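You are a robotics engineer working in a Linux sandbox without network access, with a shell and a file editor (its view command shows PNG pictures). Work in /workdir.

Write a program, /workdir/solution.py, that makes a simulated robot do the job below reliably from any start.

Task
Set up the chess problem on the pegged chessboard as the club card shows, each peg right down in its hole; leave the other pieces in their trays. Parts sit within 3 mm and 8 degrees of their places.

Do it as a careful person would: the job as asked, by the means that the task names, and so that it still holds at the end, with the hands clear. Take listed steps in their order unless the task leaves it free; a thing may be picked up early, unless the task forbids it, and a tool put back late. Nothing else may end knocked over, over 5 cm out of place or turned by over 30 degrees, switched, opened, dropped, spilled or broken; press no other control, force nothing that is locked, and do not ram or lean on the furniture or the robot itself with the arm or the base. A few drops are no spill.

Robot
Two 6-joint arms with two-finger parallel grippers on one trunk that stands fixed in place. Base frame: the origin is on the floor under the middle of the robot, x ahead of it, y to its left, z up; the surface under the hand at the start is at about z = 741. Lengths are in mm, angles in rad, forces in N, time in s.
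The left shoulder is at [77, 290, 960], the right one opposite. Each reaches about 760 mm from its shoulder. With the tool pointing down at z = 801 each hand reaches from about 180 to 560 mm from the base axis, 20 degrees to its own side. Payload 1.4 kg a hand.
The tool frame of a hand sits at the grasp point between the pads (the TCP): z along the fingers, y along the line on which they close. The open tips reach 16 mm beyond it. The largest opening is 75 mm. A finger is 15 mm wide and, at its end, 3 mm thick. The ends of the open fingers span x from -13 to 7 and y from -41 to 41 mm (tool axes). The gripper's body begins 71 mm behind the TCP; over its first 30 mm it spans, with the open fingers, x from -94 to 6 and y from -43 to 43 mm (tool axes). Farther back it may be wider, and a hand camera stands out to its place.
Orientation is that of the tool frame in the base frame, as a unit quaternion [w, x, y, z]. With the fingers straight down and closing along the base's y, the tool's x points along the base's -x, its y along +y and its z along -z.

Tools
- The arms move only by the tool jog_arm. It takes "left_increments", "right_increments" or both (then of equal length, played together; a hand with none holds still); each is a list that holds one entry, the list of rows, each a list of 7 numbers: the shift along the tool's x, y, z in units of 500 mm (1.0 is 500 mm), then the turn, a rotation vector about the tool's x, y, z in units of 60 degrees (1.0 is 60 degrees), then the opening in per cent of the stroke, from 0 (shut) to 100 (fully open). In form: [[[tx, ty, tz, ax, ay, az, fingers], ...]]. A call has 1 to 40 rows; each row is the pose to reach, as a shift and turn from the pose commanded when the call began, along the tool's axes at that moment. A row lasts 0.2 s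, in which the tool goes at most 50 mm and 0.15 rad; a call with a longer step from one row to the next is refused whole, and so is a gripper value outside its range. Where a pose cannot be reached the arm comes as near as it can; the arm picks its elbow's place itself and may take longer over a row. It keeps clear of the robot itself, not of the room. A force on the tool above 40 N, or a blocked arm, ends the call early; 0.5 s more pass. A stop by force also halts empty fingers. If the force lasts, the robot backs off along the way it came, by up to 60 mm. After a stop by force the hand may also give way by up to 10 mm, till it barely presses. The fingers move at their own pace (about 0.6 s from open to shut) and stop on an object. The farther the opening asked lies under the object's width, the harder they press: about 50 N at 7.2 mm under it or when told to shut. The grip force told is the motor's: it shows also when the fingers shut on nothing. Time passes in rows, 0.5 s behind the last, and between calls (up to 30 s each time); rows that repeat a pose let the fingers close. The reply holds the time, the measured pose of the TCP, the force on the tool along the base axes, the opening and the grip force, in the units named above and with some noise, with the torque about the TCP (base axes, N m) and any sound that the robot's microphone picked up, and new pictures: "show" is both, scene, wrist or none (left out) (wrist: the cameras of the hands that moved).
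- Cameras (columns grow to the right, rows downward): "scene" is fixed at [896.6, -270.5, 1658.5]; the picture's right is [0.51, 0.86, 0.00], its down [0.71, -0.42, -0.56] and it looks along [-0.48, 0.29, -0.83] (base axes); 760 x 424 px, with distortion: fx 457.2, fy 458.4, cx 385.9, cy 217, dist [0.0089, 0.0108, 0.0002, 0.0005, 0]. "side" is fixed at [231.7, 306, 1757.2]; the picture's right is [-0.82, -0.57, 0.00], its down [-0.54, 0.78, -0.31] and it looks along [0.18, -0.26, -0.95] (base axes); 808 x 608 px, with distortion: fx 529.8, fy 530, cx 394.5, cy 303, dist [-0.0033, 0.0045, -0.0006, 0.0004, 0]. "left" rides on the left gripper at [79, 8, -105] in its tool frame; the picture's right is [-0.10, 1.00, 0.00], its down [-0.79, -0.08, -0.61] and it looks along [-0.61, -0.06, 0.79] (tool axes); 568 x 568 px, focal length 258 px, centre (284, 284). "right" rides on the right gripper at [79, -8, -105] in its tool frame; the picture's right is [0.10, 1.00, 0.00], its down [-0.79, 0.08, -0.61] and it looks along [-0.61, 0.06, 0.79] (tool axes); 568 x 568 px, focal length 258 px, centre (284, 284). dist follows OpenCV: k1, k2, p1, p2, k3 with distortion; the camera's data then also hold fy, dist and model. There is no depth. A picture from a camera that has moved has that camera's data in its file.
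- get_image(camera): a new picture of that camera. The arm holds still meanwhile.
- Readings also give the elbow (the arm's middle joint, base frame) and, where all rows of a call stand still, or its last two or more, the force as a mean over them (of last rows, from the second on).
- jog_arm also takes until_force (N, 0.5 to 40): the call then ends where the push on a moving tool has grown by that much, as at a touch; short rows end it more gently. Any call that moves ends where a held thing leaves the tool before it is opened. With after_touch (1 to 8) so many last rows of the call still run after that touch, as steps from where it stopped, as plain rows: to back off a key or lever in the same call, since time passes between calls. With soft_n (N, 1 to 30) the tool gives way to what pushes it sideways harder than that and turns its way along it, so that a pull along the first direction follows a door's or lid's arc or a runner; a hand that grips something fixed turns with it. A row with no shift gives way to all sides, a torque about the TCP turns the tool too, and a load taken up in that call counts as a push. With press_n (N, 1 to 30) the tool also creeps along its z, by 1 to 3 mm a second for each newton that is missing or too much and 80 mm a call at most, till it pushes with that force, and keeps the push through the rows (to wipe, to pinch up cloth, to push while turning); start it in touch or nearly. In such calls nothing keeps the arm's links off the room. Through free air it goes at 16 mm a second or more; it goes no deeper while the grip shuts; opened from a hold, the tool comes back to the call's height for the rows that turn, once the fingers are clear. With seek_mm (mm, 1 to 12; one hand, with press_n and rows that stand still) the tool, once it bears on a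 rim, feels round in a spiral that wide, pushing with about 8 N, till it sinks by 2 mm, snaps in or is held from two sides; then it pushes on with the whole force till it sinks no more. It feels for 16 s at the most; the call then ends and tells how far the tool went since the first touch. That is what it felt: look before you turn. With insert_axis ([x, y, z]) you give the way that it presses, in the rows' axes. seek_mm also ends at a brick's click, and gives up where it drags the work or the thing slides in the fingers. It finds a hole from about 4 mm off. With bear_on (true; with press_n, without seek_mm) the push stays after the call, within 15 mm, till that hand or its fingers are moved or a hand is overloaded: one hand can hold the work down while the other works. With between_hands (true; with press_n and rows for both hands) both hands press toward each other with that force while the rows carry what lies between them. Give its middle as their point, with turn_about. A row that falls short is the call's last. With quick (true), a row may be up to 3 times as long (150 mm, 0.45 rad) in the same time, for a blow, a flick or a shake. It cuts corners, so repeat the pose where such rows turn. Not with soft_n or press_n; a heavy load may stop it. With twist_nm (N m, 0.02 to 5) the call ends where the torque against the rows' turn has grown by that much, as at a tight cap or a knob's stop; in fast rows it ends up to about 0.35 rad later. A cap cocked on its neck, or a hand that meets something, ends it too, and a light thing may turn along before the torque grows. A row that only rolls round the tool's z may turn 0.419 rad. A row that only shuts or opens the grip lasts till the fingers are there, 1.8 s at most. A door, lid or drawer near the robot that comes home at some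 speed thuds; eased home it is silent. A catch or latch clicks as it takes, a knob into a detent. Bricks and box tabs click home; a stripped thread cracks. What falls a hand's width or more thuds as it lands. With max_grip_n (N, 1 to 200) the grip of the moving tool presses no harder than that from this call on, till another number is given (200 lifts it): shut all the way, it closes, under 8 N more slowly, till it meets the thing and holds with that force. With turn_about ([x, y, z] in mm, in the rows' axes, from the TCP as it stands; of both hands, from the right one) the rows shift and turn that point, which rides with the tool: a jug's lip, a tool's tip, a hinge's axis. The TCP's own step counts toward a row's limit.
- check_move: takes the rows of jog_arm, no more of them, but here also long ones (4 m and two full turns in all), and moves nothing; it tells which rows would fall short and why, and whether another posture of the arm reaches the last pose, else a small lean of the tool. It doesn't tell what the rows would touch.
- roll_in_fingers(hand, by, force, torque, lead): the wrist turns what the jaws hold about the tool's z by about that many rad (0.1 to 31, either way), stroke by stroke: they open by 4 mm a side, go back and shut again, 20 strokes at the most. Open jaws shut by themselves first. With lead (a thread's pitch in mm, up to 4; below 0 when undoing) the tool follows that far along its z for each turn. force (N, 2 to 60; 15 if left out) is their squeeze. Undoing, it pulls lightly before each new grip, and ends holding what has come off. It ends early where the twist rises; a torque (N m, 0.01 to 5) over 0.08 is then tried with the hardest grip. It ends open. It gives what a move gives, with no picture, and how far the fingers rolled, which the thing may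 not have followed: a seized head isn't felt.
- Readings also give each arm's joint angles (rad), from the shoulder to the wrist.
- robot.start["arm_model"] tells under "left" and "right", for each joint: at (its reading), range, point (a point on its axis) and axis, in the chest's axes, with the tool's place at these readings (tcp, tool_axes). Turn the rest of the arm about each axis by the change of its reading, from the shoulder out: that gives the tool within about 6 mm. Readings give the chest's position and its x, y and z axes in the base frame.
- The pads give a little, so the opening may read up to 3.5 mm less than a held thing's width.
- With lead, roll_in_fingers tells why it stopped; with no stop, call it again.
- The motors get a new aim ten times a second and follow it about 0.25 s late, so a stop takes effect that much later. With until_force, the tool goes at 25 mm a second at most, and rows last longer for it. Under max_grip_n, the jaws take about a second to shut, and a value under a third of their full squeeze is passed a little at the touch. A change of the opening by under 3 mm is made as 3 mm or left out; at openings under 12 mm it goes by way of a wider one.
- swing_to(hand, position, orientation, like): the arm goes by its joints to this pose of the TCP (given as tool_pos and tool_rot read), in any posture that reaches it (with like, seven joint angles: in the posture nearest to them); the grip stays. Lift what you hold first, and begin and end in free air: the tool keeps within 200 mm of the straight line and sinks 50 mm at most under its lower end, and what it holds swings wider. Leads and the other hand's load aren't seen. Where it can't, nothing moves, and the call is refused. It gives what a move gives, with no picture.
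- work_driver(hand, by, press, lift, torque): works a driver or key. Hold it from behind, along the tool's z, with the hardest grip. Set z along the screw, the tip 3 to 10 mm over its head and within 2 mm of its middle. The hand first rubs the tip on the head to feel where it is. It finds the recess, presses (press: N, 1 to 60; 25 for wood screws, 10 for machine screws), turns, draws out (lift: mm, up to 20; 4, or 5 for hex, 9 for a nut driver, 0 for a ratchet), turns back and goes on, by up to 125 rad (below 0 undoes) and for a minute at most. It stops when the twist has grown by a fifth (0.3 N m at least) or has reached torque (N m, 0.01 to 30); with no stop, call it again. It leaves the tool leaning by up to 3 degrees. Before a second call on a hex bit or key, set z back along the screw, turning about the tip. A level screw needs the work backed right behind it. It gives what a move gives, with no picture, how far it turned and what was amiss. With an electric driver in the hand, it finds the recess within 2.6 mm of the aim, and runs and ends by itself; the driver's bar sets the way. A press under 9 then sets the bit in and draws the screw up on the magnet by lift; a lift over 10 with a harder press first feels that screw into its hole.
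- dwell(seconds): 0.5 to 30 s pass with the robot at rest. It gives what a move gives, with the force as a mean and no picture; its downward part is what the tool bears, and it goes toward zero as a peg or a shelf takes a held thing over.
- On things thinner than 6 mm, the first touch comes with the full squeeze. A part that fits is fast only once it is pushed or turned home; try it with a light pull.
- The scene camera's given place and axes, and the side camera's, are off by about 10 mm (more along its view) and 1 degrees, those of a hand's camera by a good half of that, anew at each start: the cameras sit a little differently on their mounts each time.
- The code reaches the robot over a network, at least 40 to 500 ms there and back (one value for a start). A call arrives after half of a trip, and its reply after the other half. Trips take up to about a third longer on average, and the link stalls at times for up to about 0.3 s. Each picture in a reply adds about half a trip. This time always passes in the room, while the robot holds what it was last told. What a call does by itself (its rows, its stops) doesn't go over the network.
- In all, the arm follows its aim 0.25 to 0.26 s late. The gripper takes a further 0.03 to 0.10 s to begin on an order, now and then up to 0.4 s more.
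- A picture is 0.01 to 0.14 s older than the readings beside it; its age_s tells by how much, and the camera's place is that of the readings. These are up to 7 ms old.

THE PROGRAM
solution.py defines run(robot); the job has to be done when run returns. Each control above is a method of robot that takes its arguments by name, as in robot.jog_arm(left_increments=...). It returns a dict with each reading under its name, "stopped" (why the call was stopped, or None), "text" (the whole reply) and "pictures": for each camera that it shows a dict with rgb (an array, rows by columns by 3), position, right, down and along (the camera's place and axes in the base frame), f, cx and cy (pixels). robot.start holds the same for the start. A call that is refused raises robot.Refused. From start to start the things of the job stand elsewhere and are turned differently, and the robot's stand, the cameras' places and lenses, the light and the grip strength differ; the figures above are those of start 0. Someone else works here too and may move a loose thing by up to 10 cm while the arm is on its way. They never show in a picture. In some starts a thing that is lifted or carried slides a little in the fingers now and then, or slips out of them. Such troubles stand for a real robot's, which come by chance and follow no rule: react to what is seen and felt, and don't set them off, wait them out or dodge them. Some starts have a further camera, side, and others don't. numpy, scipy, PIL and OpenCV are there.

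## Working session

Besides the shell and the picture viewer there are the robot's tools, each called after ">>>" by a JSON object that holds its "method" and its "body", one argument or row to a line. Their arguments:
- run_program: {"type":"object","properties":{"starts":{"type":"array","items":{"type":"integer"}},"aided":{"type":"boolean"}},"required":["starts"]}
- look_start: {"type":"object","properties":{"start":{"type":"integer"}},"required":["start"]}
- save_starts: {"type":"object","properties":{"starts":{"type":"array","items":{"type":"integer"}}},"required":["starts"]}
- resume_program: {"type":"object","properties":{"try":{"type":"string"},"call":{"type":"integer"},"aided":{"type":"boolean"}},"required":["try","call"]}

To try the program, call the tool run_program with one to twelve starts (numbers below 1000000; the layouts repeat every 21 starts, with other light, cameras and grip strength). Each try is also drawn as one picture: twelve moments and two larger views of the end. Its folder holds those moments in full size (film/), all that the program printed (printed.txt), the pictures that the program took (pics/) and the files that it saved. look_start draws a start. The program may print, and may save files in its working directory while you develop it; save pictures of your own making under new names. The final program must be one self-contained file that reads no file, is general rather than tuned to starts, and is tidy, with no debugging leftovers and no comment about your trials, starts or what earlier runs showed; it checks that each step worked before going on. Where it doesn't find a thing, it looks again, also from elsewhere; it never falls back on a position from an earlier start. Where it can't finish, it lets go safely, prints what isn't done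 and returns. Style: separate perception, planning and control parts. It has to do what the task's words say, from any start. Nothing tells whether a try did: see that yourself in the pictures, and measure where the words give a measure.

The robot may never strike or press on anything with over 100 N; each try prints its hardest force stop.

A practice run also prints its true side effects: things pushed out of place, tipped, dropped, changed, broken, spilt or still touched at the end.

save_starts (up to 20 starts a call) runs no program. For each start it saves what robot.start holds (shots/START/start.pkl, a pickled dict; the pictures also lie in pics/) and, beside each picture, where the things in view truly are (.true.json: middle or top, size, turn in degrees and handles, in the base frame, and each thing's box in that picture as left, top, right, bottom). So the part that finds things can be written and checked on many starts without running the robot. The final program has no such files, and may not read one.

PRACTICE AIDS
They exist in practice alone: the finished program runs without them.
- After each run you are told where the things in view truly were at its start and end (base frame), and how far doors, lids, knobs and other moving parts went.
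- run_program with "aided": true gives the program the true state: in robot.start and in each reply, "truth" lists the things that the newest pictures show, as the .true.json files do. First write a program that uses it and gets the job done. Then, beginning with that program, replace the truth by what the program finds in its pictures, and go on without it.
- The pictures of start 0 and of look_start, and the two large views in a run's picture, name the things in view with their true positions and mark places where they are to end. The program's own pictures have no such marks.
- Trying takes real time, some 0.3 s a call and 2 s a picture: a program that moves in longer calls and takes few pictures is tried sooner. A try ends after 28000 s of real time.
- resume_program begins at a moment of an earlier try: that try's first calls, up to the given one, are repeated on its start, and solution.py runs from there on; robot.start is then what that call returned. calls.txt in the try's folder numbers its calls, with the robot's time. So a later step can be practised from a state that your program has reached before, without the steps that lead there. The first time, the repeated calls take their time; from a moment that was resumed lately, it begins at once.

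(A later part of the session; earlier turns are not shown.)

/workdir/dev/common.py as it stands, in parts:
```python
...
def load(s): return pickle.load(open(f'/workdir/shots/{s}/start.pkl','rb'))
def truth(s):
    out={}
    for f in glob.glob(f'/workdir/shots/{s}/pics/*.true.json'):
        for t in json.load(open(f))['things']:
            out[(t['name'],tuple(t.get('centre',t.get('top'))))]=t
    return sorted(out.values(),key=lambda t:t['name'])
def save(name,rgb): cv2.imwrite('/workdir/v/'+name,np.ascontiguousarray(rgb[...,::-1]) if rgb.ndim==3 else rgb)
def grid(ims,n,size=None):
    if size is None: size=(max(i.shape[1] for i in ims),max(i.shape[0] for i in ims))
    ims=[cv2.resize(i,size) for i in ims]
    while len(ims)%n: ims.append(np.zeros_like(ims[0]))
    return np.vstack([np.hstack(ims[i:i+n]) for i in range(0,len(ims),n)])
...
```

View /workdir/v/o.png

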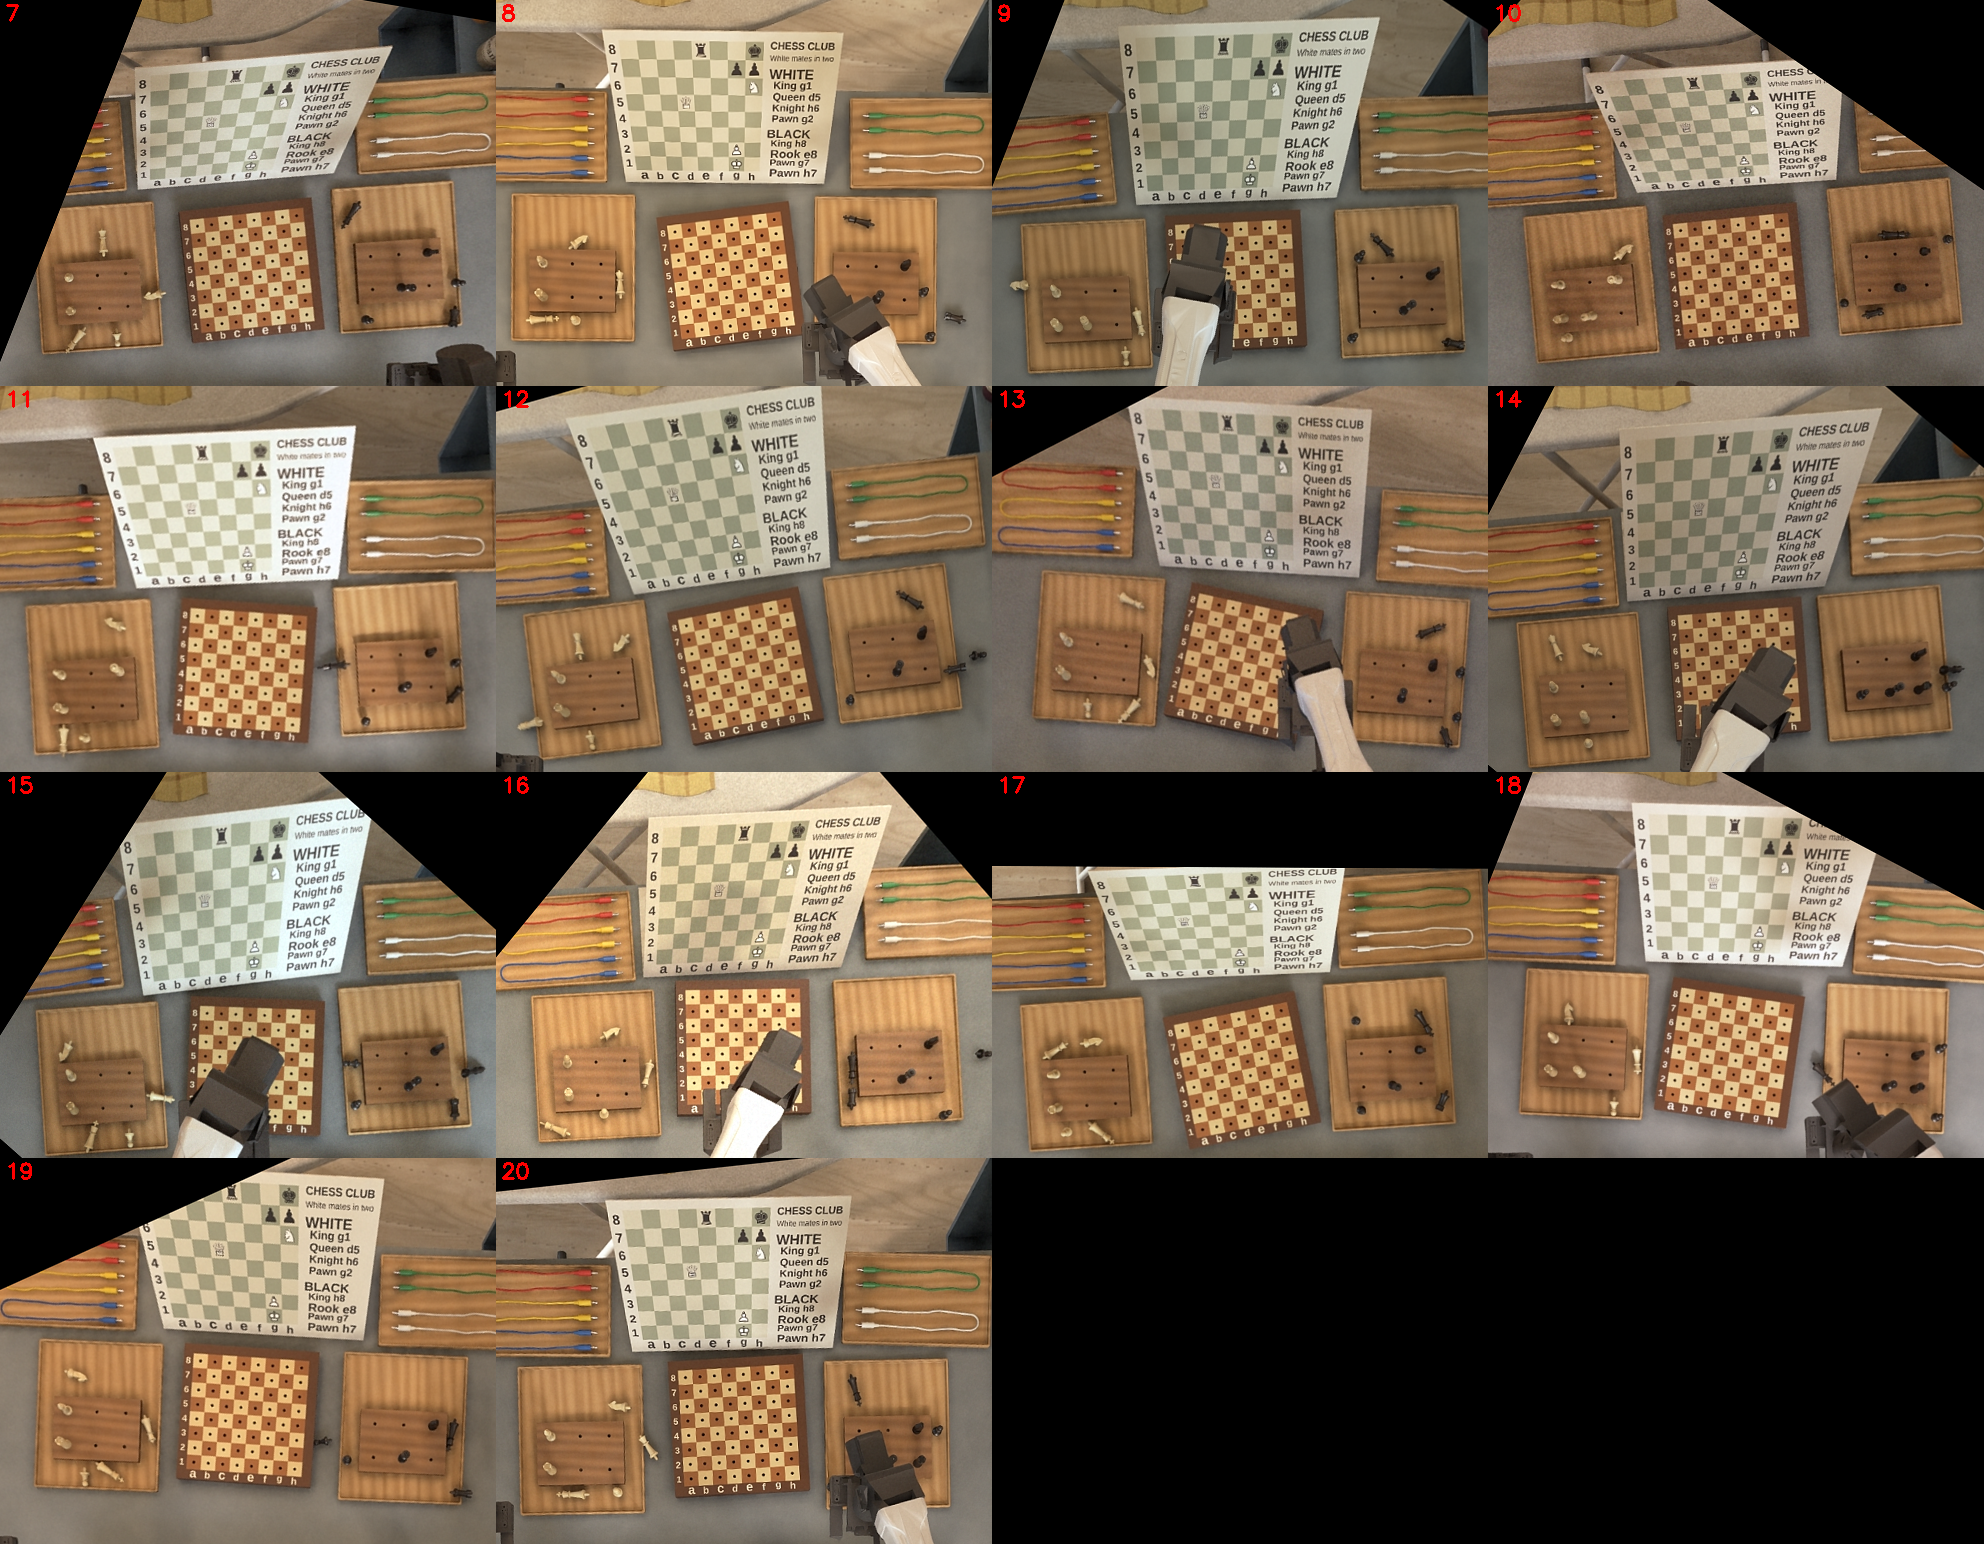

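View /workdir/v/w.png

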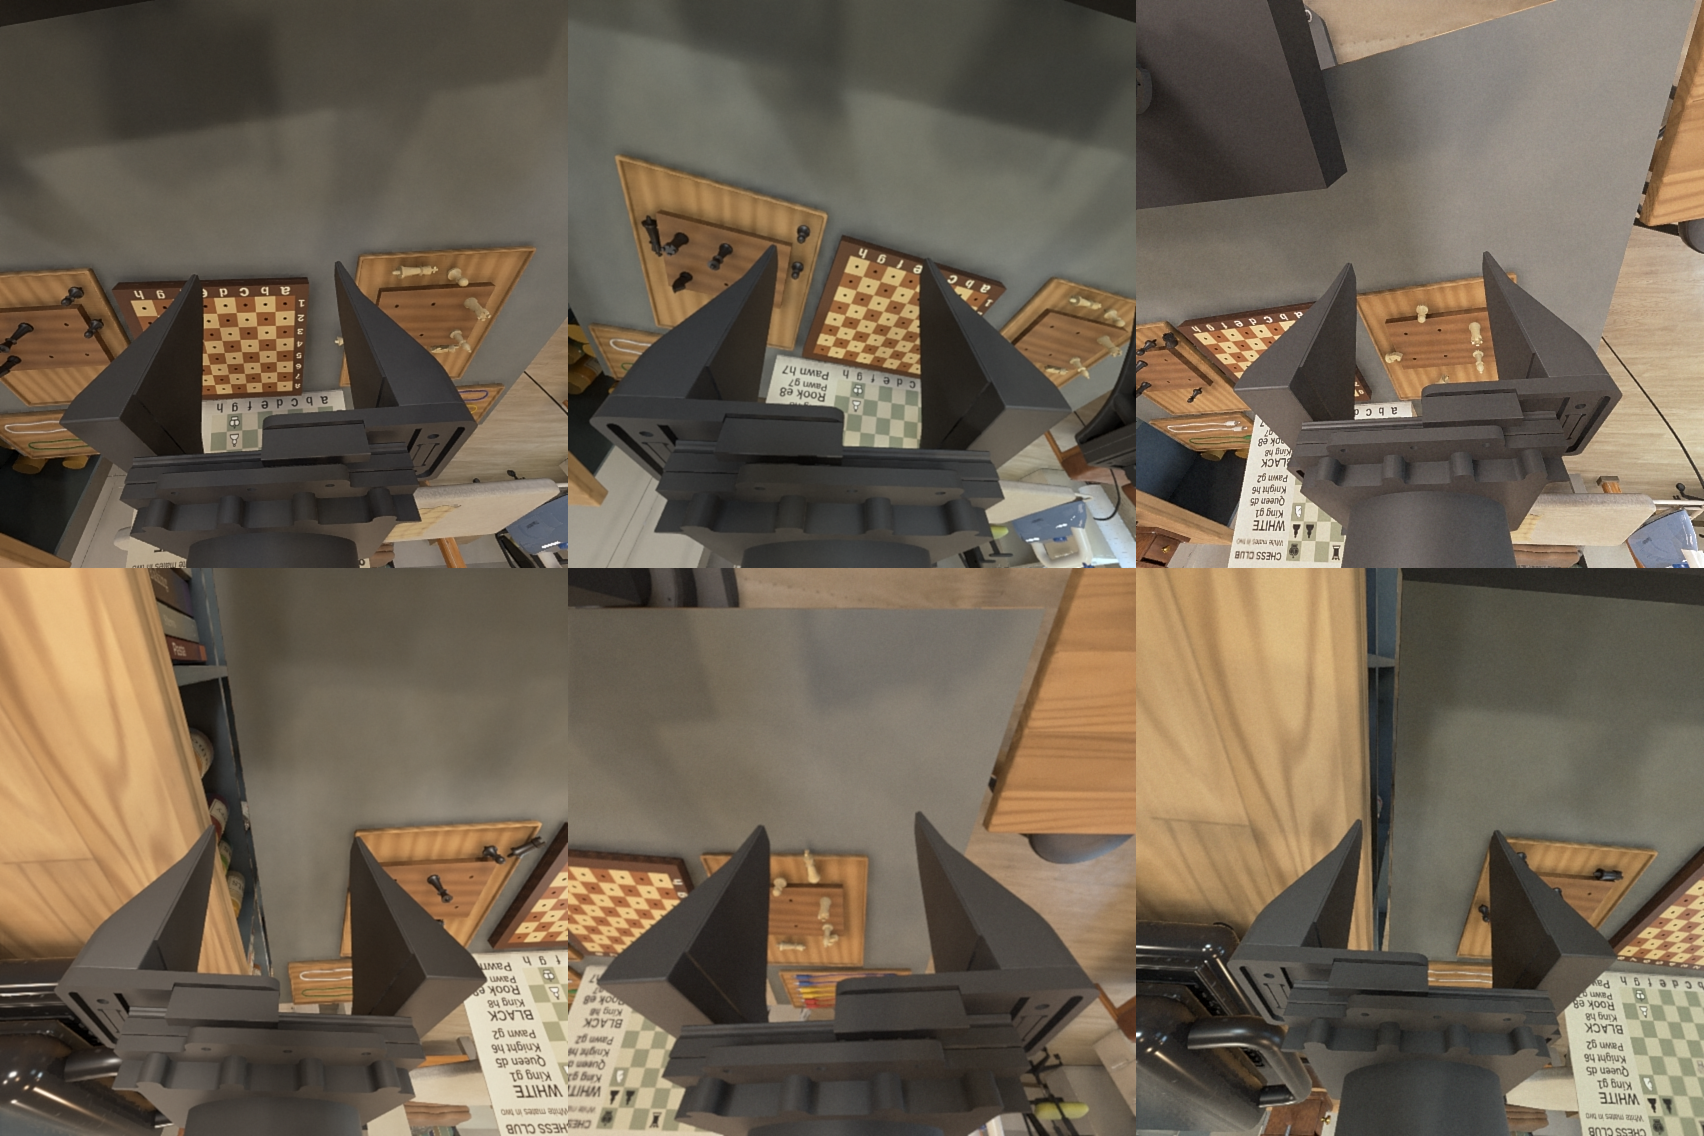

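```bash
cd /workdir/dev; python3 -c "
from common import *
from scipy.spatial.transform import Rotation as Ro
np.set_printoptions(precision=2,suppress=True,linewidth=200)
def R(q): return Ro.from_quat([q[1],q[2],q[3],q[0]]).as_matrix()
for s in range(40):
    st=load(s);o=[]
    for h in ('left','right'):
        p=st['pictures'][h];Rt=R(st[h+'_tool_rot'])
        o+=[(Rt.T@(p['position']-st[h+'_tool_pos'])).round(0),Rt.T@p['along']]
    b=[t for t in truth(s) if t['name']=='pegged chessboard'][0]
    print(s,*o[:3],p['f'],p['rgb'].shape[:2],'dist' in p,b['foot_top_z'][0],st['pictures']['side']['position'].round(0))
np.set_printoptions(precision=3)
for s in (0,5):
  for h in ('left','right'):
    m=load(s)['arm_model'][h]
    P=np.array(m['point']+[m['tcp']]);A=np.array(m['axis']);T=np.array(m['tool_axes'])
    for i in range(7):
        if i==2: continue
        r=Ro.from_rotvec(-m['at'][i]*A[i]/np.linalg.norm(A[i]))
        P[i+1:]=r.apply(P[i+1:]-P[i])+P[i]
        if i<6:A[i+1:]=r.apply(A[i+1:])
        T=r.apply(T)
    print(h,P.round(1).tolist(),A.round(3).tolist(),T.round(3).tolist())
"
```

```text
0 [  79.    6. -106.] [-0.61 -0.06  0.79] [  79.   -8. -105.] 257.8 (568, 568) False 741.0 [ 232.  306. 1757.]
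1 [  79.    6. -106.] [-0.61 -0.06  0.79] [  79.   -7. -104.] 257.8 (568, 568) False 750.0 [ 227. -248. 1808.]
2 [  79.    6. -106.] [-0.61 -0.06  0.79] [  79.   -7. -105.] 257.8 (568, 568) False 750.0 [ 210.  377. 1873.]
3 [  79.    6. -106.] [-0.61 -0.06  0.79] [  79.   -8. -105.] 257.8 (568, 568) False 745.0 [ 233.   49. 1839.]
4 [  79.    6. -106.] [-0.61 -0.06  0.79] [  79.   -8. -105.] 257.8 (568, 568) False 741.0 [ 284.   96. 1816.]
5 [  79.    6. -106.] [-0.61 -0.06  0.79] [  79.   -8. -105.] 257.8 (568, 568) False 732.0 [ 139.   49. 1838.]
6 [  79.    6. -106.] [-0.61 -0.06  0.79] [  79.   -7. -105.] 257.8 (568, 568) False 737.0 [ 307.  277. 1829.]
7 [  79.    6. -106.] [-0.61 -0.06  0.79] [  78.   -7. -103.] 257.8 (568, 568) False 743.0 [ 548.  276. 1821.]
8 [  79.    6. -106.] [-0.61 -0.06  0.79] [  79.   -7. -105.] 257.8 (568, 568) False 747.0 [ 145.   46. 2182.]
9 [  79.    6. -106.] [-0.61 -0.06  0.79] [  79.   -7. -105.] 257.8 (568, 568) False 746.0 [ 152.  263. 1858.]
10 [  79.    6. -106.] [-0.61 -0.06  0.79] [  79.   -8. -105.] 257.8 (568, 568) False 731.0 [ 564.  -22. 1859.]
11 [  79.    6. -106.] [-0.61 -0.06  0.79] [  79.   -8. -105.] 257.8 (568, 568) False 742.0 [ 334.  111. 1873.]
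12 [  79.    6. -106.] [-0.61 -0.06  0.79] [  79.   -8. -104.] 257.8 (568, 568) False 749.0 [ 123.   -0. 1869.]
13 [  79.    6. -106.] [-0.61 -0.06  0.79] [  79.   -7. -105.] 257.8 (568, 568) False 734.0 [  24. -233. 2134.]
14 [  80.    6. -106.] [-0.61 -0.06  0.79] [  79.   -8. -105.] 257.8 (568, 568) False 737.0 [ 205.  261. 1775.]
15 [  79.    6. -106.] [-0.61 -0.06  0.79] [  79.   -8. -105.] 257.8 (568, 568) False 731.0 [ 183.  191. 1802.]
16 [  79.    6. -106.] [-0.61 -0.06  0.79] [  79.   -8. -105.] 257.8 (568, 568) False 743.0 [  72.  374. 2121.]
17 [  79.    6. -106.] [-0.61 -0.06  0.79] [  79.   -8. -105.] 257.8 (568, 568) False 739.0 [ 599.  120. 1871.]
18 [  79.    6. -106.] [-0.61 -0.06  0.79] [  79.   -7. -105.] 257.8 (568, 568) False 740.0 [ 315.  144. 1830.]
19 [  80.    6. -106.] [-0.61 -0.06  0.79] [  79.   -8. -105.] 257.8 (568, 568) False 745.0 [ 292.   -3. 1870.]
20 [  80.    6. -106.] [-0.61 -0.06  0.79] [  79.   -7. -105.] 257.8 (568, 568) False 747.0 [ 164.   -5. 2156.]
21 [  79.    6. -106.] [-0.61 -0.06  0.79] [  79.   -7. -105.] 257.8 (568, 568) False 744.0 [ 270.  -82. 1849.]
22 [  80.    6. -106.] [-0.61 -0.06  0.79] [  79.   -8. -105.] 257.8 (568, 568) False 736.0 [ 236.  191. 1815.]
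23 [  79.    6. -106.] [-0.61 -0.06  0.79] [  79.   -7. -105.] 257.8 (568, 568) False 745.0 [ 380.  231. 1916.]
24 [  79.    6. -106.] [-0.61 -0.06  0.79] [  79.   -8. -105.] 257.8 (568, 568) False 738.0 [ 152.   54. 2171.]
25 [  79.    6. -106.] [-0.61 -0.06  0.79] [  78.   -8. -105.] 257.8 (568, 568) False 732.0 [ -22.  158. 2112.]
26 [  79.    6. -106.] [-0.61 -0.06  0.79] [  79.   -8. -105.] 257.8 (568, 568) False 734.0 [ 299.  210. 1848.]
27 [  79.    6. -106.] [-0.61 -0.06  0.79] [  79.   -7. -105.] 257.8 (568, 568) False 741.0 [ 507.  -35. 1860.]
28 [  80.    6. -106.] [-0.61 -0.06  0.79] [  79.   -8. -105.] 257.8 (568, 568) False 738.0 [ 250. -218. 1843.]
29 [  79.    6. -106.] [-0.61 -0.06  0.79] [  79.   -8. -104.] 257.8 (568, 568) False 737.0 [ 379.  -10. 1874.]
30 [  79.    6. -106.] [-0.61 -0.06  0.79] [  79.   -7. -104.] 257.8 (568, 568) False 741.0 [ 216.  121. 1890.]
31 [  79.    6. -106.] [-0.61 -0.06  0.79] [  79.   -7. -105.] 257.8 (568, 568) False 733.0 [ 350. -588. 1627.]
32 [  79.    6. -106.] [-0.61 -0.06  0.79] [  79.   -8. -105.] 257.8 (568, 568) False 734.0 [ 113.   89. 2175.]
33 [  79.    6. -106.] [-0.61 -0.06  0.79] [  79.   -8. -105.] 257.8 (568, 568) False 742.0 [ 138.   64. 1875.]
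34 [  80.    6. -106.] [-0.61 -0.06  0.79] [  79.   -8. -105.] 257.8 (568, 568) False 740.0 [ 197. -145. 1837.]
35 [  80.    6. -106.] [-0.61 -0.06  0.79] [  79.   -8. -105.] 257.8 (568, 568) False 747.0 [ 279.   12. 1845.]
36 [  79.    6. -106.] [-0.61 -0.06  0.79] [  79.   -8. -104.] 257.8 (568, 568) False 746.0 [ 226.  290. 1804.]
37 [  80.    6. -106.] [-0.61 -0.06  0.79] [  79.   -8. -104.] 257.8 (568, 568) False 746.0 [ 406.   79. 1882.]
38 [  79.    6. -106.] [-0.61 -0.06  0.79] [  79.   -8. -104.] 257.8 (568, 568) False 748.0 [ -25.   -7. 2147.]
39 [  79.    6. -106.] [-0.61 -0.06  0.79] [  79.   -7. -105.] 257.8 (568, 568) False 749.0 [ 274. -272. 1840.]
left [[60.0, 300.0, -40.9], [80.0, 300.0, 0.0], [80.0, 300.0, 0.0], [80.1, 300.0, 264.0], [20.1, 300.0, 509.0], [-19.4, 300.0, 583.0], [20.1, 264.8, 583.1], [64.1, 133.7, 583.0]] [[0.0, 0.0, -1.0], [0.0, 1.0, 0.0], [0.0, 0.0, 0.0], [0.0, 1.0, -0.0], [0.0, 1.0, -0.0], [-1.0, 0.0, 0.0], [0.0, 1.0, 0.0]] [[1.0, -0.0, -0.0], [0.0, 0.0, 1.0], [-0.0, -1.0, -0.0]]
right [[60.0, -300.0, -40.9], [80.0, -300.0, 0.0], [80.0, -300.0, 0.0], [80.0, -300.0, 264.0], [20.1, -299.9, 509.0], [-19.4, -300.0, 582.9], [20.0, -264.7, 582.9], [64.1, -133.7, 583.0]] [[0.0, 0.0, 1.0], [0.0, 1.0, 0.0], [0.0, 0.0, 0.0], [0.0, 1.0, -0.0], [0.0, 1.0, -0.0], [1.0, -0.0, 0.0], [0.0, 1.0, 0.0]] [[1.0, -0.0, 0.0], [0.0, 0.0, -1.0], [0.0, 1.0, 0.0]]
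left [[60.0, 300.0, -40.9], [80.0, 299.9, 0.0], [80.0, 299.9, 0.0], [80.0, 300.0, 264.0], [20.1, 300.0, 509.0], [-19.5, 300.0, 583.0], [20.1, 264.7, 583.0], [64.0, 133.7, 583.0]] [[0.0, 0.0, -1.0], [0.0, 1.0, 0.0], [0.0, 0.0, 0.0], [0.0, 1.0, 0.0], [0.0, 1.0, 0.0], [-1.0, 0.0, 0.0], [0.0, 1.0, -0.0]] [[1.0, -0.0, -0.0], [0.0, 0.0, 1.0], [-0.0, -1.0, 0.0]]
right [[60.0, -300.0, -40.9], [80.0, -300.0, 0.0], [80.0, -300.0, 0.0], [80.0, -300.0, 264.0], [20.0, -300.0, 509.0], [-19.4, -300.0, 582.9], [20.1, -264.7, 582.9], [64.1, -133.7, 583.0]] [[0.0, 0.0, 1.0], [-0.0, 1.0, 0.0], [0.0, 0.0, 0.0], [-0.0, 1.0, 0.0], [-0.0, 1.0, 0.0], [1.0, 0.0, -0.0], [-0.0, 1.0, -0.0]] [[1.0, 0.0, -0.0], [-0.0, -0.0, -1.0], [-0.0, 1.0, -0.0]]
```

```bash
cd /workdir/dev; cat > kin.py <<'E'
import numpy as np, cv2, pickle, time
from scipy.spatial.transform import Rotation as Ro
SIDE={'left':1.0,'right':-1.0}
LIM=np.array([[-2.58309,3.01942],[-1.53589,2.05949],[0.03491,3.05433],[-1.53589,1.53589],[0.03491,3.10669],[-2.05949,2.05949]])
def rx(a): c,s=np.cos(a),np.sin(a);return np.array([[1,0,0],[0,c,-s],[0,s,c]])
def ry(a): c,s=np.cos(a),np.sin(a);return np.array([[c,0,s],[0,1,0],[-s,0,c]])
def rz(a): c,s=np.cos(a),np.sin(a);return np.array([[c,-s,0],[s,c,0],[0,0,1]])
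def pose(R,p):
    T=np.eye(4);T[:3,:3]=R;T[:3,3]=p;return T
def inv(T): return pose(T[:3,:3].T,-T[:3,:3].T@T[:3,3])
def rv(R): return Ro.from_matrix(R[:3,:3]).as_rotvec()
def ex(v): return cv2.Rodrigues(np.asarray(v,float))[0]
R0=np.array([[1,0,0],[0,0,1],[0,-1,0.]]).T
MIR=np.diag([1,-1,1,1.])
L2=np.hypot(60,245);B2=np.arctan2(60,245)
def fk(h,q):
    a=q[1]+q[2]+q[3];b=q[1]+q[2]-B2
    r=20+264*np.sin(q[1])+L2*np.sin(b)+74*np.sin(a);z=264*np.cos(q[1])+L2*np.cos(b)+74*np.cos(a)
    R=rz(-q[0])@ry(a)@rx(-q[4])@ry(q[5])@R0
    T=pose(R,np.array([60,300,960.])+rz(-q[0])@[r,0,z]+R@[44,0,166.3])
    return T if h=='left' else MIR@T@MIR
def ik(h,T):
    if h=='right':T=MIR@T@MIR
    W=T[:3,3]-T[:3,:3]@[44,0,166.3]-[60,300,960]
    q1=-np.arctan2(W[1],W[0]);M=rz(q1)@T[:3,:3]@R0.T
    q5=np.arccos(np.clip(M[1,1],-1,1));a=np.arctan2(-M[0,1],-M[2,1])%(2*np.pi);q6=np.arctan2(-M[1,0],M[1,2])
    r=np.hypot(W[0],W[1])-20-74*np.sin(a);z=W[2]-74*np.cos(a)
    c=(r*r+z*z-264**2-L2**2)/(2*264*L2)
    if abs(c)>1:return None
    e=np.arccos(c);q2=np.arctan2(r,z)-np.arctan2(L2*np.sin(e),264+L2*np.cos(e))
    q=np.array([q1,q2,e+B2,a-q2-e-B2,q5,q6])
    return q if np.all(q>LIM[:,0]+.03) and np.all(q<LIM[:,1]-.03) else None
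DOWN=np.diag([-1,1,-1.])
def down(yaw,tilt=0,side=0):
    "tilt>0: camera side lower"
    return rz(np.radians(yaw))@DOWN@rx(np.radians(side))@ry(-np.radians(tilt))
def meas(r,h):
    q=r[h+'_tool_rot'];return pose(Ro.from_quat([q[1],q[2],q[3],q[0]]).as_matrix(),r[h+'_tool_pos'])
def joints(r,h): return np.delete(np.array(r[h+'_joint angles'],float),2)
def campose(p): return pose(Ro.from_matrix(np.array([p['right'],p['down'],p['along']]).T).as_matrix(),p['position'])
class Bot:
    def __init__(s,robot):
        s.r=robot;s.last=robot.start;s.cmd={h:meas(s.last,h) for h in SIDE};s.g={h:100 for h in SIDE};s.log=[]
    def rec(s,r,tag,h):
        s.last=r;d={k:v for k,v in r.items()};d['tag']=tag;d['h']=h;d['cmd']=s.cmd[h].copy();s.log.append(d);return r
    def play(s,h,Ts,g=None,tag='',**kw):
        if g is not None:s.g[h]=g
        rows=[]
        for T in Ts:
            D=inv(s.cmd[h])@T;rows.append([*map(float,D[:3,3]/500),*map(float,rv(D)/np.radians(60)),float(s.g[h])])
        r=s.r.jog_arm(**{h+'_increments':[rows]},**kw);s.cmd[h]=Ts[-1].copy();return s.rec(r,tag,h)
    def line(s,h,T,step=35,turn=.12,hold=1,**kw):
        A=s.cmd[h];v=rv(inv(A)@T);n=max(1,int(np.ceil(max(np.linalg.norm(T[:3,3]-A[:3,3])/step,np.linalg.norm(v)/turn))))
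        return s.play(h,[pose(A[:3,:3]@ex(v*t),A[:3,3]+t*(T[:3,3]-A[:3,3])) for t in np.arange(1,n+1)/n]+[T]*hold,**kw)
    def dump(s): pickle.dump(s.log,open('log.pkl','wb'))
E
cat > e1.py <<'E'
def run(robot):
    import os
    print(os.getcwd(),os.listdir('.'),[a for a in dir(robot) if a[0]!='_'],os.cpu_count())
    np.set_printoptions(precision=3,suppress=True,linewidth=200)
    b=Bot(robot);tr=robot.start['truth']
    B=[t for t in tr if t['name']=='pegged chessboard'][0];c=np.array(B['centre'])+[0,0,11]
    rng=np.random.default_rng(1)
    b.rec(robot.start,'start','left')
    park={h:pose(down(0),[300,SIDE[h]*330,960]) for h in SIDE}
    for h in SIDE: r=b.line(h,park[h])
    print(r['text'])
    for h in SIDE:
        for g in (100,60,30,0,100):
            b.line(h,b.cmd[h],g=g,hold=4,show='wrist',tag='fing')
        n=0
        while n<22:
            R=down(rng.uniform(-70,70)-25*SIDE[h],rng.uniform(-50,25),rng.uniform(-20,20))
            look=R@np.array([-0.4,0,0.92])
            cam=c+[*rng.uniform(-70,70,2),0]-look*rng.uniform(220,330)
            T=pose(R,cam-R@[79,0,-105])
            if T[2,3]<c[2]+100 or ik(h,T) is None: continue
            W=T[:3,3]-R@[44,0,166]
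            if W[0]>c[0]+80: continue
            A=b.cmd[h];v=rv(inv(A)@T)
            if any(ik(h,pose(A[:3,:3]@ex(v*t),A[:3,3]+t*(T[:3,3]-A[:3,3]))) is None for t in np.linspace(0,1,12)): continue
            r=b.line(h,T,hold=3,show='wrist',tag='board');n+=1
            print(h,joints(r,h),joints(r,h)-ik(h,T),meas(r,h)[:3,3]-T[:3,3],r[h+'_contact_force'],r['stopped'])
        b.line(h,park[h])
    b.dump()
E
cat kin.py e1.py > ../solution.py; python3 -c "
from common import *;from kin import *
st=load(0)
for h in SIDE: print(fk(h,joints(st,h))[:3,3],st[h+'_tool_pos'],ik(h,meas(st,h)),joints(st,h))
print(down(0,30)@[79,0,-105])
"
```

```text
[311.09294369 122.8627633  966.03443283] [310.8, 122.8, 965.6] [0.5387053  0.26812869 1.57655054 1.28836931 1.5642392  0.53273333] [0.538 0.267 1.576 1.288 1.564 0.532]
[ 315.08322421 -110.05188456  989.84476307] [314.9, -110.2, 989.7] [0.56379019 0.31532141 1.42019687 1.40287814 1.56571854 0.55979831] [0.564 0.314 1.421 1.401 1.566 0.56 ]
[-120.9160069    0.          51.4326674]
```

>>> {"method": "run_program", "body": {
  "starts": [0,5],
  "aided": true
}}

```text
start 0: the program ran to its end; ended at 159 s after 58 calls; force stops 0; side effects: none; picture: runs/003_start0/film.png
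truly, at the start (base frame, mm): pegged chessboard middle [575.0, 14.0, 752.0], turned -97.0 degrees; white pegged king middle [462.0, 329.0, 755.0], turned 175.0 degrees; white pegged pawn middle [475.0, 387.0, 766.0], turned 138.0 degrees; white pegged knight middle [650.0, 414.0, 754.0], turned 12.0 degrees; white pegged queen middle [588.0, 237.0, 758.0], turned 168.0 degrees; black pegged pawn middle [417.0, -161.0, 766.0], turned -15.0 degrees; black pegged rook middle [460.0, -329.0, 771.0], turned -96.0 degrees; black pegged king middle [469.0, -370.0, 755.0], turned 86.0 degrees; black pegged pawn middle [479.0, -165.0, 766.0], turned 38.0 degrees; black pegged queen middle [466.0, -269.0, 778.0], turned -96.0 degrees; black chessmen tray middle [530.0, -276.0, 750.0], turned -96.0 degrees; black pegged knight middle [529.0, -336.0, 773.0], turned -96.0 degrees; white chessmen tray middle [595.0, 361.0, 750.0], turned -96.0 degrees; white pegged rook middle [536.0, 427.0, 771.0], turned -96.0 degrees
truly, at the end (base frame, mm): pegged chessboard middle [575.0, 14.0, 752.0], turned -97.0 degrees; white pegged king middle [462.0, 329.0, 755.0], turned 175.0 degrees; white pegged pawn middle [475.0, 387.0, 766.0], turned 138.0 degrees; white pegged knight middle [650.0, 414.0, 754.0], turned 12.0 degrees; white pegged queen middle [588.0, 237.0, 758.0], turned 168.0 degrees; black pegged pawn middle [417.0, -161.0, 766.0], turned -15.0 degrees; black pegged rook middle [460.0, -329.0, 771.0], turned -96.0 degrees; black pegged king middle [469.0, -370.0, 755.0], turned 86.0 degrees; black pegged pawn middle [479.0, -165.0, 766.0], turned 38.0 degrees; black pegged queen middle [466.0, -269.0, 778.0], turned -96.0 degrees; black pegged knight middle [529.0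, -336.0, 773.0], turned -96.0 degrees; black chessmen tray middle [530.0, -276.0, 750.0], turned -96.0 degrees; white pegged rook middle [536.0, 427.0, 771.0], turned -96.0 degrees; white chessmen tray middle [595.0, 361.0, 750.0], turned -96.0 degrees; sandwich press switch middle [395.0, -673.0, 929.0], turned to -7.0 degrees (shut -7.0, open 7.0); white pegged bishop middle [606.0, 420.0, 775.0], turned -96.0 degrees
truly, parts that move: sandwich press switch turns from -7 (shut) to 7 (open) degrees: -7 at the start, -7 to -7 on the way, -7 at the end
-0.013  0.004  0.004] [-1.034 -1.965 -2.974] [4.0, 2.5, 0.8] None
right [0.456 0.787 1.068 0.881 1.363 0.136] [-0.001 -0.002  0.001  0.003  0.001 -0.011] [-0.423 -1.17   0.135] [-1.9, -0.9, -0.4] None
right [0.511 0.894 0.761 1.22  1.593 0.948] [-0.002 -0.005  0.007 -0.008 -0.008 -0.004] [0.291 0.865 0.985] [0.5, 0.7, 0.0] None
right [0.485 0.86  0.771 1.295 1.567 0.304] [-0.001  0.002 -0.    -0.001 -0.     0.006] [ 0.357 -0.029 -0.992] [-1.2, -0.2, -1.2] None
right [ 0.579  0.96   0.791  1.061  1.831 -0.106] [-0.002 -0.007  0.019 -0.006 -0.006  0.008] [-2.468 -0.344 -2.057] [1.7, 2.4, 0.1] None
right [0.496 0.569 1.475 0.672 1.621 0.614] [ 0.     0.004 -0.003  0.005  0.002 -0.008] [-0.082 -0.678 -1.27 ] [-1.5, 0.5, -1.2] None
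right [0.374 0.796 1.18  0.714 1.388 0.199] [-0.001 -0.005  0.006 -0.012  0.002  0.009] [1.841 0.161 1.721] [-4.8, -2.7, -0.6] None
right [0.468 0.941 0.819 0.998 1.618 0.452] [ 0.    -0.01   0.017 -0.018 -0.004 -0.008] [1.18  0.675 1.65 ] [-5.1, -3.1, -0.7] None
right [ 0.611  0.656  1.136  1.11   1.682 -0.028] [-0.001  0.003  0.001 -0.008 -0.008  0.003] [ 0.872  1.561 -1.697] [3.7, 3.3, 1.1] None
right [ 0.49   0.728  1.072  1.073  1.571 -1.152] [ 0.003 -0.005  0.012 -0.01   0.006  0.01 ] [-0.668  0.473 -0.05 ] [-2.6, -1.1, 0.1] None
right [0.71  0.805 1.094 0.988 1.857 0.075] [-0.003 -0.004  0.011 -0.008 -0.005 -0.005] [-0.51  -1.019 -0.91 ] [2.9, 2.2, 0.4] None
right [0.504 0.833 0.763 1.384 1.545 0.232] [ 0.    -0.011  0.017 -0.013  0.006 -0.008] [ 0.733 -1.085  1.008] [0.3, 0.3, 0.2] None
right [ 0.522  0.606  1.41   0.759  1.412 -0.384] [-0.002 -0.001  0.007 -0.002  0.003  0.006] [-0.507 -1.735 -1.344] [3.2, 2.5, 1.2] None
right [0.838 0.991 0.717 1.075 1.95  0.155] [ 0.001 -0.008  0.012 -0.01  -0.006 -0.002] [-0.301  1.393  0.67 ] [0.3, -0.4, 0.5] None
right [ 0.565  1.129  0.459  1.393  1.674 -0.73 ] [-0.002 -0.022  0.044 -0.029  0.003  0.004] [ 0.883 -0.608  0.264] [-4.0, -3.2, -0.4] None
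right [ 0.771  0.586  1.539  0.583  1.894 -0.106] [ 0.003  0.     0.     0.006 -0.004 -0.004] [-2.618 -0.148 -1.313] [2.6, 2.0, -0.6] None
right [ 0.541  0.663  1.307  0.754  1.77  -0.211] [ 0.001 -0.002  0.006 -0.009  0.004  0.008] [-0.076  0.898 -0.293] [-0.2, 0.6, 1.3] None
right [0.536 0.539 1.457 0.707 1.649 0.78 ] [-0.002 -0.001  0.006 -0.001 -0.    -0.008] [-0.389 -1.742 -1.841] [3.3, 1.9, 0.7] None
right [0.503 0.702 1.038 1.121 1.524 1.121] [ 0.002 -0.007  0.008 -0.006  0.008 -0.004] [-0.146 -0.969  1.397] [-4.8, -1.1, -1.1] None

start 5: the program ran to its end; ended at 152 s after 58 calls; force stops 0; side effects: none; picture: runs/003_start5/film.png
truly, at the start (base frame, mm): pegged chessboard middle [567.0, 154.0, 743.0], turned 173.0 degrees; white pegged king middle [456.0, 514.0, 748.0], turned 118.0 degrees; white pegged pawn middle [487.0, 460.0, 757.0], turned 69.0 degrees; white pegged knight middle [638.0, 532.0, 751.0], turned -112.0 degrees; white pegged queen middle [668.0, 445.0, 746.0], turned 170.0 degrees; black pegged pawn middle [442.0, -250.0, 757.0], turned 124.0 degrees; black pegged rook middle [468.0, -99.0, 746.0], turned 177.0 degrees; black pegged king middle [632.0, -170.0, 745.0], turned -38.0 degrees; black pegged pawn middle [562.0, -282.0, 757.0], turned 91.0 degrees; empty can middle [-8.0, -514.0, 950.0], turned 178.0 degrees; white pegged rook middle [531.0, 530.0, 762.0], turned -92.0 degrees; black pegged queen middle [508.0, -170.0, 769.0], turned -92.0 degrees; black pegged knight middle [576.0, -232.0, 764.0], turned -92.0 degrees; white pegged bishop middle [601.0, 527.0, 766.0], turned -92.0 degrees; white chessmen tray middle [594.0, 468.0, 741.0], turned -92.0 degrees; empty can middle [-93.0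, -511.0, 950.0], turned 178.0 degrees
truly, at the end (base frame, mm): pegged chessboard middle [567.0, 154.0, 743.0], turned 173.0 degrees; white pegged king middle [456.0, 514.0, 748.0], turned 118.0 degrees; white pegged pawn middle [487.0, 460.0, 757.0], turned 69.0 degrees; white pegged knight middle [638.0, 532.0, 751.0], turned -112.0 degrees; white pegged queen middle [668.0, 445.0, 746.0], turned 170.0 degrees; black pegged pawn middle [442.0, -250.0, 757.0], turned 124.0 degrees; black pegged rook middle [468.0, -99.0, 746.0], turned 177.0 degrees; black pegged king middle [632.0, -170.0, 745.0], turned -38.0 degrees; black pegged pawn middle [562.0, -282.0, 757.0], turned 91.0 degrees; sandwich press switch middle [465.0, -578.0, 920.0], turned to -7.0 degrees (shut -7.0, open 7.0); black pegged queen middle [508.0, -170.0, 769.0], turned -92.0 degrees; black pegged knight middle [576.0, -232.0, 764.0], turned -92.0 degrees; empty can middle [-8.0, -514.0, 950.0], turned 178.0 degrees; white pegged rook middle [531.0, 530.0, 762.0], turned -92.0 degrees; black chessmen tray middle [573.0, -172.0, 741.0], turned -92.0 degrees; white chessmen tray middle [594.0, 468.0, 741.0], turned -92.0 degrees
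truly, parts that move: sandwich press plate turns from 0 (shut) to 100 (open) degrees: -0 at the start, -0 to -0 on the way, -0 at the end; sandwich press switch turns from -7 (shut) to 7 (open) degrees: -7 at the start, -7 to -7 on the way, -7 at the end
 0.03  -0.024  0.005  0.004] [1.241 1.361 2.321] [-5.3, -4.5, -1.0] None
right [ 0.768  1.004  0.756  0.991  1.496 -0.157] [ 0.002 -0.     0.01  -0.004 -0.004  0.007] [-2.207  0.265 -2.344] [4.8, 2.9, 0.3] None
right [0.969 1.148 0.548 1.068 1.976 0.087] [ 0.002 -0.016  0.023 -0.014 -0.001 -0.006] [-0.718  0.852  1.787] [-2.3, -4.9, -0.6] None
right [0.784 0.948 0.792 0.998 1.758 1.007] [ 0.003 -0.     0.005  0.005  0.007 -0.005] [-1.789 -1.942 -2.241] [4.4, 5.2, 1.0] None
right [0.913 1.138 0.363 1.292 1.747 0.094] [ 0.002 -0.028  0.054 -0.03  -0.002  0.009] [-0.957  1.046  0.989] [-2.0, -3.2, 0.0] None
right [0.904 0.948 0.766 1.176 1.883 0.881] [ 0.002 -0.003  0.015 -0.007 -0.003 -0.009] [-2.019 -0.42  -2.596] [2.9, 5.4, 0.9] None
right [0.791 0.869 0.866 1.03  1.655 0.065] [ 0.    -0.004  0.004 -0.001  0.009  0.006] [ 0.267 -0.746  0.863] [0.9, -0.1, 0.6] None
right [0.761 1.012 0.695 1.021 1.477 0.072] [ 0.001 -0.017  0.028 -0.016  0.004 -0.005] [-0.511 -0.553  1.852] [-6.2, -4.9, -1.5] None
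right [ 0.817  1.014  0.771  0.871  1.538 -0.569] [-0.001 -0.003  0.011 -0.002 -0.006  0.006] [-1.864 -1.089 -1.891] [4.6, 3.6, 0.8] None
right [0.848 0.901 1.03  0.726 1.702 0.911] [-0.002 -0.002  0.014 -0.006 -0.005 -0.012] [-1.348 -1.942 -2.276] [1.6, 0.9, -1.4] None
right [0.887 0.946 0.812 0.93  1.641 1.019] [-0.002 -0.013  0.023 -0.014  0.002 -0.006] [ 0.706 -1.924  1.088] [0.0, 0.2, 0.0] None
right [0.78  1.005 0.578 1.201 1.635 1.197] [-0.001 -0.029  0.05  -0.034  0.009 -0.008] [ 1.464 -1.275  1.557] [-4.1, -3.6, -1.1] None
right [ 0.723  0.792  1.169  0.712  1.642 -0.656] [ 0.004 -0.005  0.01  -0.     0.004  0.006] [-2.7   -0.808 -1.137] [4.4, 3.1, -0.5] None
right [ 0.789  0.976  0.887  0.906  1.648 -0.222] [ 0.004 -0.001  0.    -0.006  0.003  0.   ] [-0.252  2.026  0.566] [-3.2, -3.7, 0.1] None
right [ 0.492  0.916  0.892  1.005  1.19  -0.161] [-0.    -0.015  0.029 -0.021  0.008 -0.007] [-0.051 -1.661 -1.138] [2.0, 0.0, -0.4] None
right [0.866 1.002 0.674 1.141 1.841 0.607] [-0.    -0.019  0.047 -0.023 -0.005 -0.006] [-2.219 -1.793 -2.467] [5.0, 6.1, 0.7] None
right [0.894 1.117 0.489 1.22  1.88  0.127] [ 0.001 -0.018  0.04  -0.02  -0.004  0.001] [-1.38  -0.416 -1.968] [2.8, 3.8, -0.3] None
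right [0.63  1.016 0.709 1.082 1.4   0.316] [ 0.001 -0.005  0.015 -0.004  0.005 -0.009] [-1.336 -1.486 -1.923] [5.4, 3.8, 0.8] None
right [0.728 0.979 0.681 1.047 1.545 0.414] [ 0.003 -0.006  0.018 -0.009 -0.002 -0.004] [-2.434  0.798 -1.437] [-1.2, -0.3, -1.4] None
```

```bash
cd /workdir; ls runs/003_start0 runs/003_start0/pics | head -30; head -30 runs/003_start0/printed.txt | cut -c1-400; head -5 runs/003_start0/calls.txt | cut -c1-300; cd dev; python3 -c "
from common import *
L=pickle.load(open('../runs/003_start0/log.pkl','rb'))
print(L[3]['text'])
ims=[l['pictures'][l['h']]['rgb'] for l in L if l['tag'] in('fing','board')]
save('a.png',grid([cv2.resize(ims[i][200:484,142:426],None,fx=2,fy=2,interpolation=cv2.INTER_CUBIC) for i in (1,2,3)]+[ims[i] for i in (6,7,8)],3))
"
```

```text
runs/003_start0:
calls.txt
film
film.png
log.pkl
pics
printed.txt
solution.py

runs/003_start0/pics:
000_left.json
000_left.png
000_right.json
000_right.png
000_scene.json
000_scene.png
000_side.json
000_side.png
003_left.json
003_left.png
005_left.json
005_left.png
006_left.json
006_left.png
007_left.json
007_left.png
009_left.json
009_left.png
010_left.json
010_left.png
/workdir/runs/003_start0 ['.link', 'solution.py', 'printed.txt', 'pics'] ['Refused', 'start'] 2
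time: 4.4
left_tool_pos: [299.3, 329.5, 961.6]
left_tool_rot: [-0.004, -0.002, 1.0, 0.002]
left_contact_force: [0.7, 0.3, 0.8]
left_moment: [-0.01, 0.02, 0.0]
left_grip_width: 74.9
left_finger_force: 0.0
left_joint angles: [-0.103, 0.058, 0.0, 1.841, 1.25, 1.574, -0.098]
left_elbow: [95.0, 303.8, 1223.9]
right_tool_pos: [298.8, -331.2, 960.8]
right_tool_rot: [-0.003, 0.004, 1.0, -0.002]
right_contact_force: [1.9, 0.2, 0.8]
right_moment: [-0.02, 0.0, -0.05]
right_grip_width: 74.9
right_finger_force: 0.0
right_joint angles: [-0.108, 0.054, 0.0, 1.847, 1.244, 1.574, -0.103]
right_elbow: [94.1, -303.9, 1224.0]
right joints allow a turn about the tool's z of: [2.269, -2.094]
chest position: [-0.1, -0.1, 960.0]
chest axes: [[1.0, 0.0, 0.0], [0.0, 1.0, 0.0], [0.0, 0.0, 1.0]]
left [0.522 0.801 1.126 0.937 1.717 0.874] [ 0.001 -0.    -0.004 -0.005 -0.005 -0.005] [ 0.954 -2.034  1.277] [-4.9, 2.1, -0.8] None
left [0.475 1.012 0.681 1.176 1.48  0.286] [-0.001 -0.023  0.038 -0.028  0.002  0.004] [0.674 0.645 1.046] [-5.2, 2.6, -1.0] None
left [ 0.288  1.175  0.424  1.391  1.143 -0.799] [ 0.    -0.007  0.014 -0.01   0.005  0.008] [0.111 0.686 0.279] [-0.7, 0.2, 0.2] None
left [ 0.513  1.059  0.642  1.04   1.517 -0.768] [-0.     0.006 -0.026  0.018 -0.005 -0.001] [-0.059 -1.675  3.349] [-4.7, 2.6, -0.6] None
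left [0.737 0.853 1.052 1.047 2.007 0.326] [-0.001  0.005 -0.007 -0.001 -0.01  -0.004] [ 0.445 -1.502 -1.39 ] [3.8, -3.6, -0.1] None
left [ 0.33   0.62   1.314  0.792  1.477 -0.63 ] [ 0.    -0.002 -0.002 -0.003  0.004  0.007] [ 0.904 -0.245  1.734] [-3.7, 1.1, -1.2] None
left [0.414 0.955 0.614 1.4   1.421 0.501] [ 0.002 -0.002  0.001 -0.005  0.002 -0.008] [0.967 0.107 0.17 ] [-4.8, 2.8, -1.2] None
left [0.658 0.595 1.459 0.716 1.744 1.178] [-0.004  0.002  0.003  0.002 -0.01  -0.006] [-1.197  0.882 -1.61 ] [3.1, -2.6, 0.4] None
left [0.548 1.063 0.538 1.278 1.794 1.164] [-0.001 -0.007  0.013 -0.011 -0.004 -0.006] [ 0.253 -0.171  0.687] [-5.1, 2.5, -0.9] None
1 2.1 s jog_arm
2 4.4 s jog_arm
3 6.0 s jog_arm
4 8.0 s jog_arm
5 10.0 s jog_arm
time: 6.0
left_tool_pos: [299.3, 329.6, 961.6]
left_tool_rot: [-0.004, -0.002, 1.0, 0.002]
left_contact_force: [0.6, -0.7, 1.2]
left_mean force: [1.64, 0.23, 0.41]
left_moment: [0.04, 0.01, 0.02]
left_grip_width: 74.9
left_finger_force: 0.2
left_joint angles: [-0.103, 0.058, 0.0, 1.841, 1.25, 1.574, -0.098]
left_elbow: [95.0, 303.8, 1223.9]
right_tool_pos: [298.8, -331.1, 960.8]
right_tool_rot: [-0.003, 0.004, 1.0, -0.002]
right_contact_force: [2.2, -0.4, 0.5]
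right_mean force: [2.1, -0.26, 0.94]
right_moment: [-0.03, 0.02, -0.05]
right_grip_width: 74.9
right_finger_force: 0.0
right_joint angles: [-0.108, 0.054, 0.0, 1.847, 1.244, 1.574, -0.101]
right_elbow: [94.1, -303.9, 1224.0]
left joints allow a turn about the tool's z of: [2.094, -2.269]
chest position: [-0.1, -0.1, 960.0]
chest axes: [[1.0, 0.0, 0.0], [0.0, 1.0, 0.0], [0.0, 0.0, 1.0]]
```

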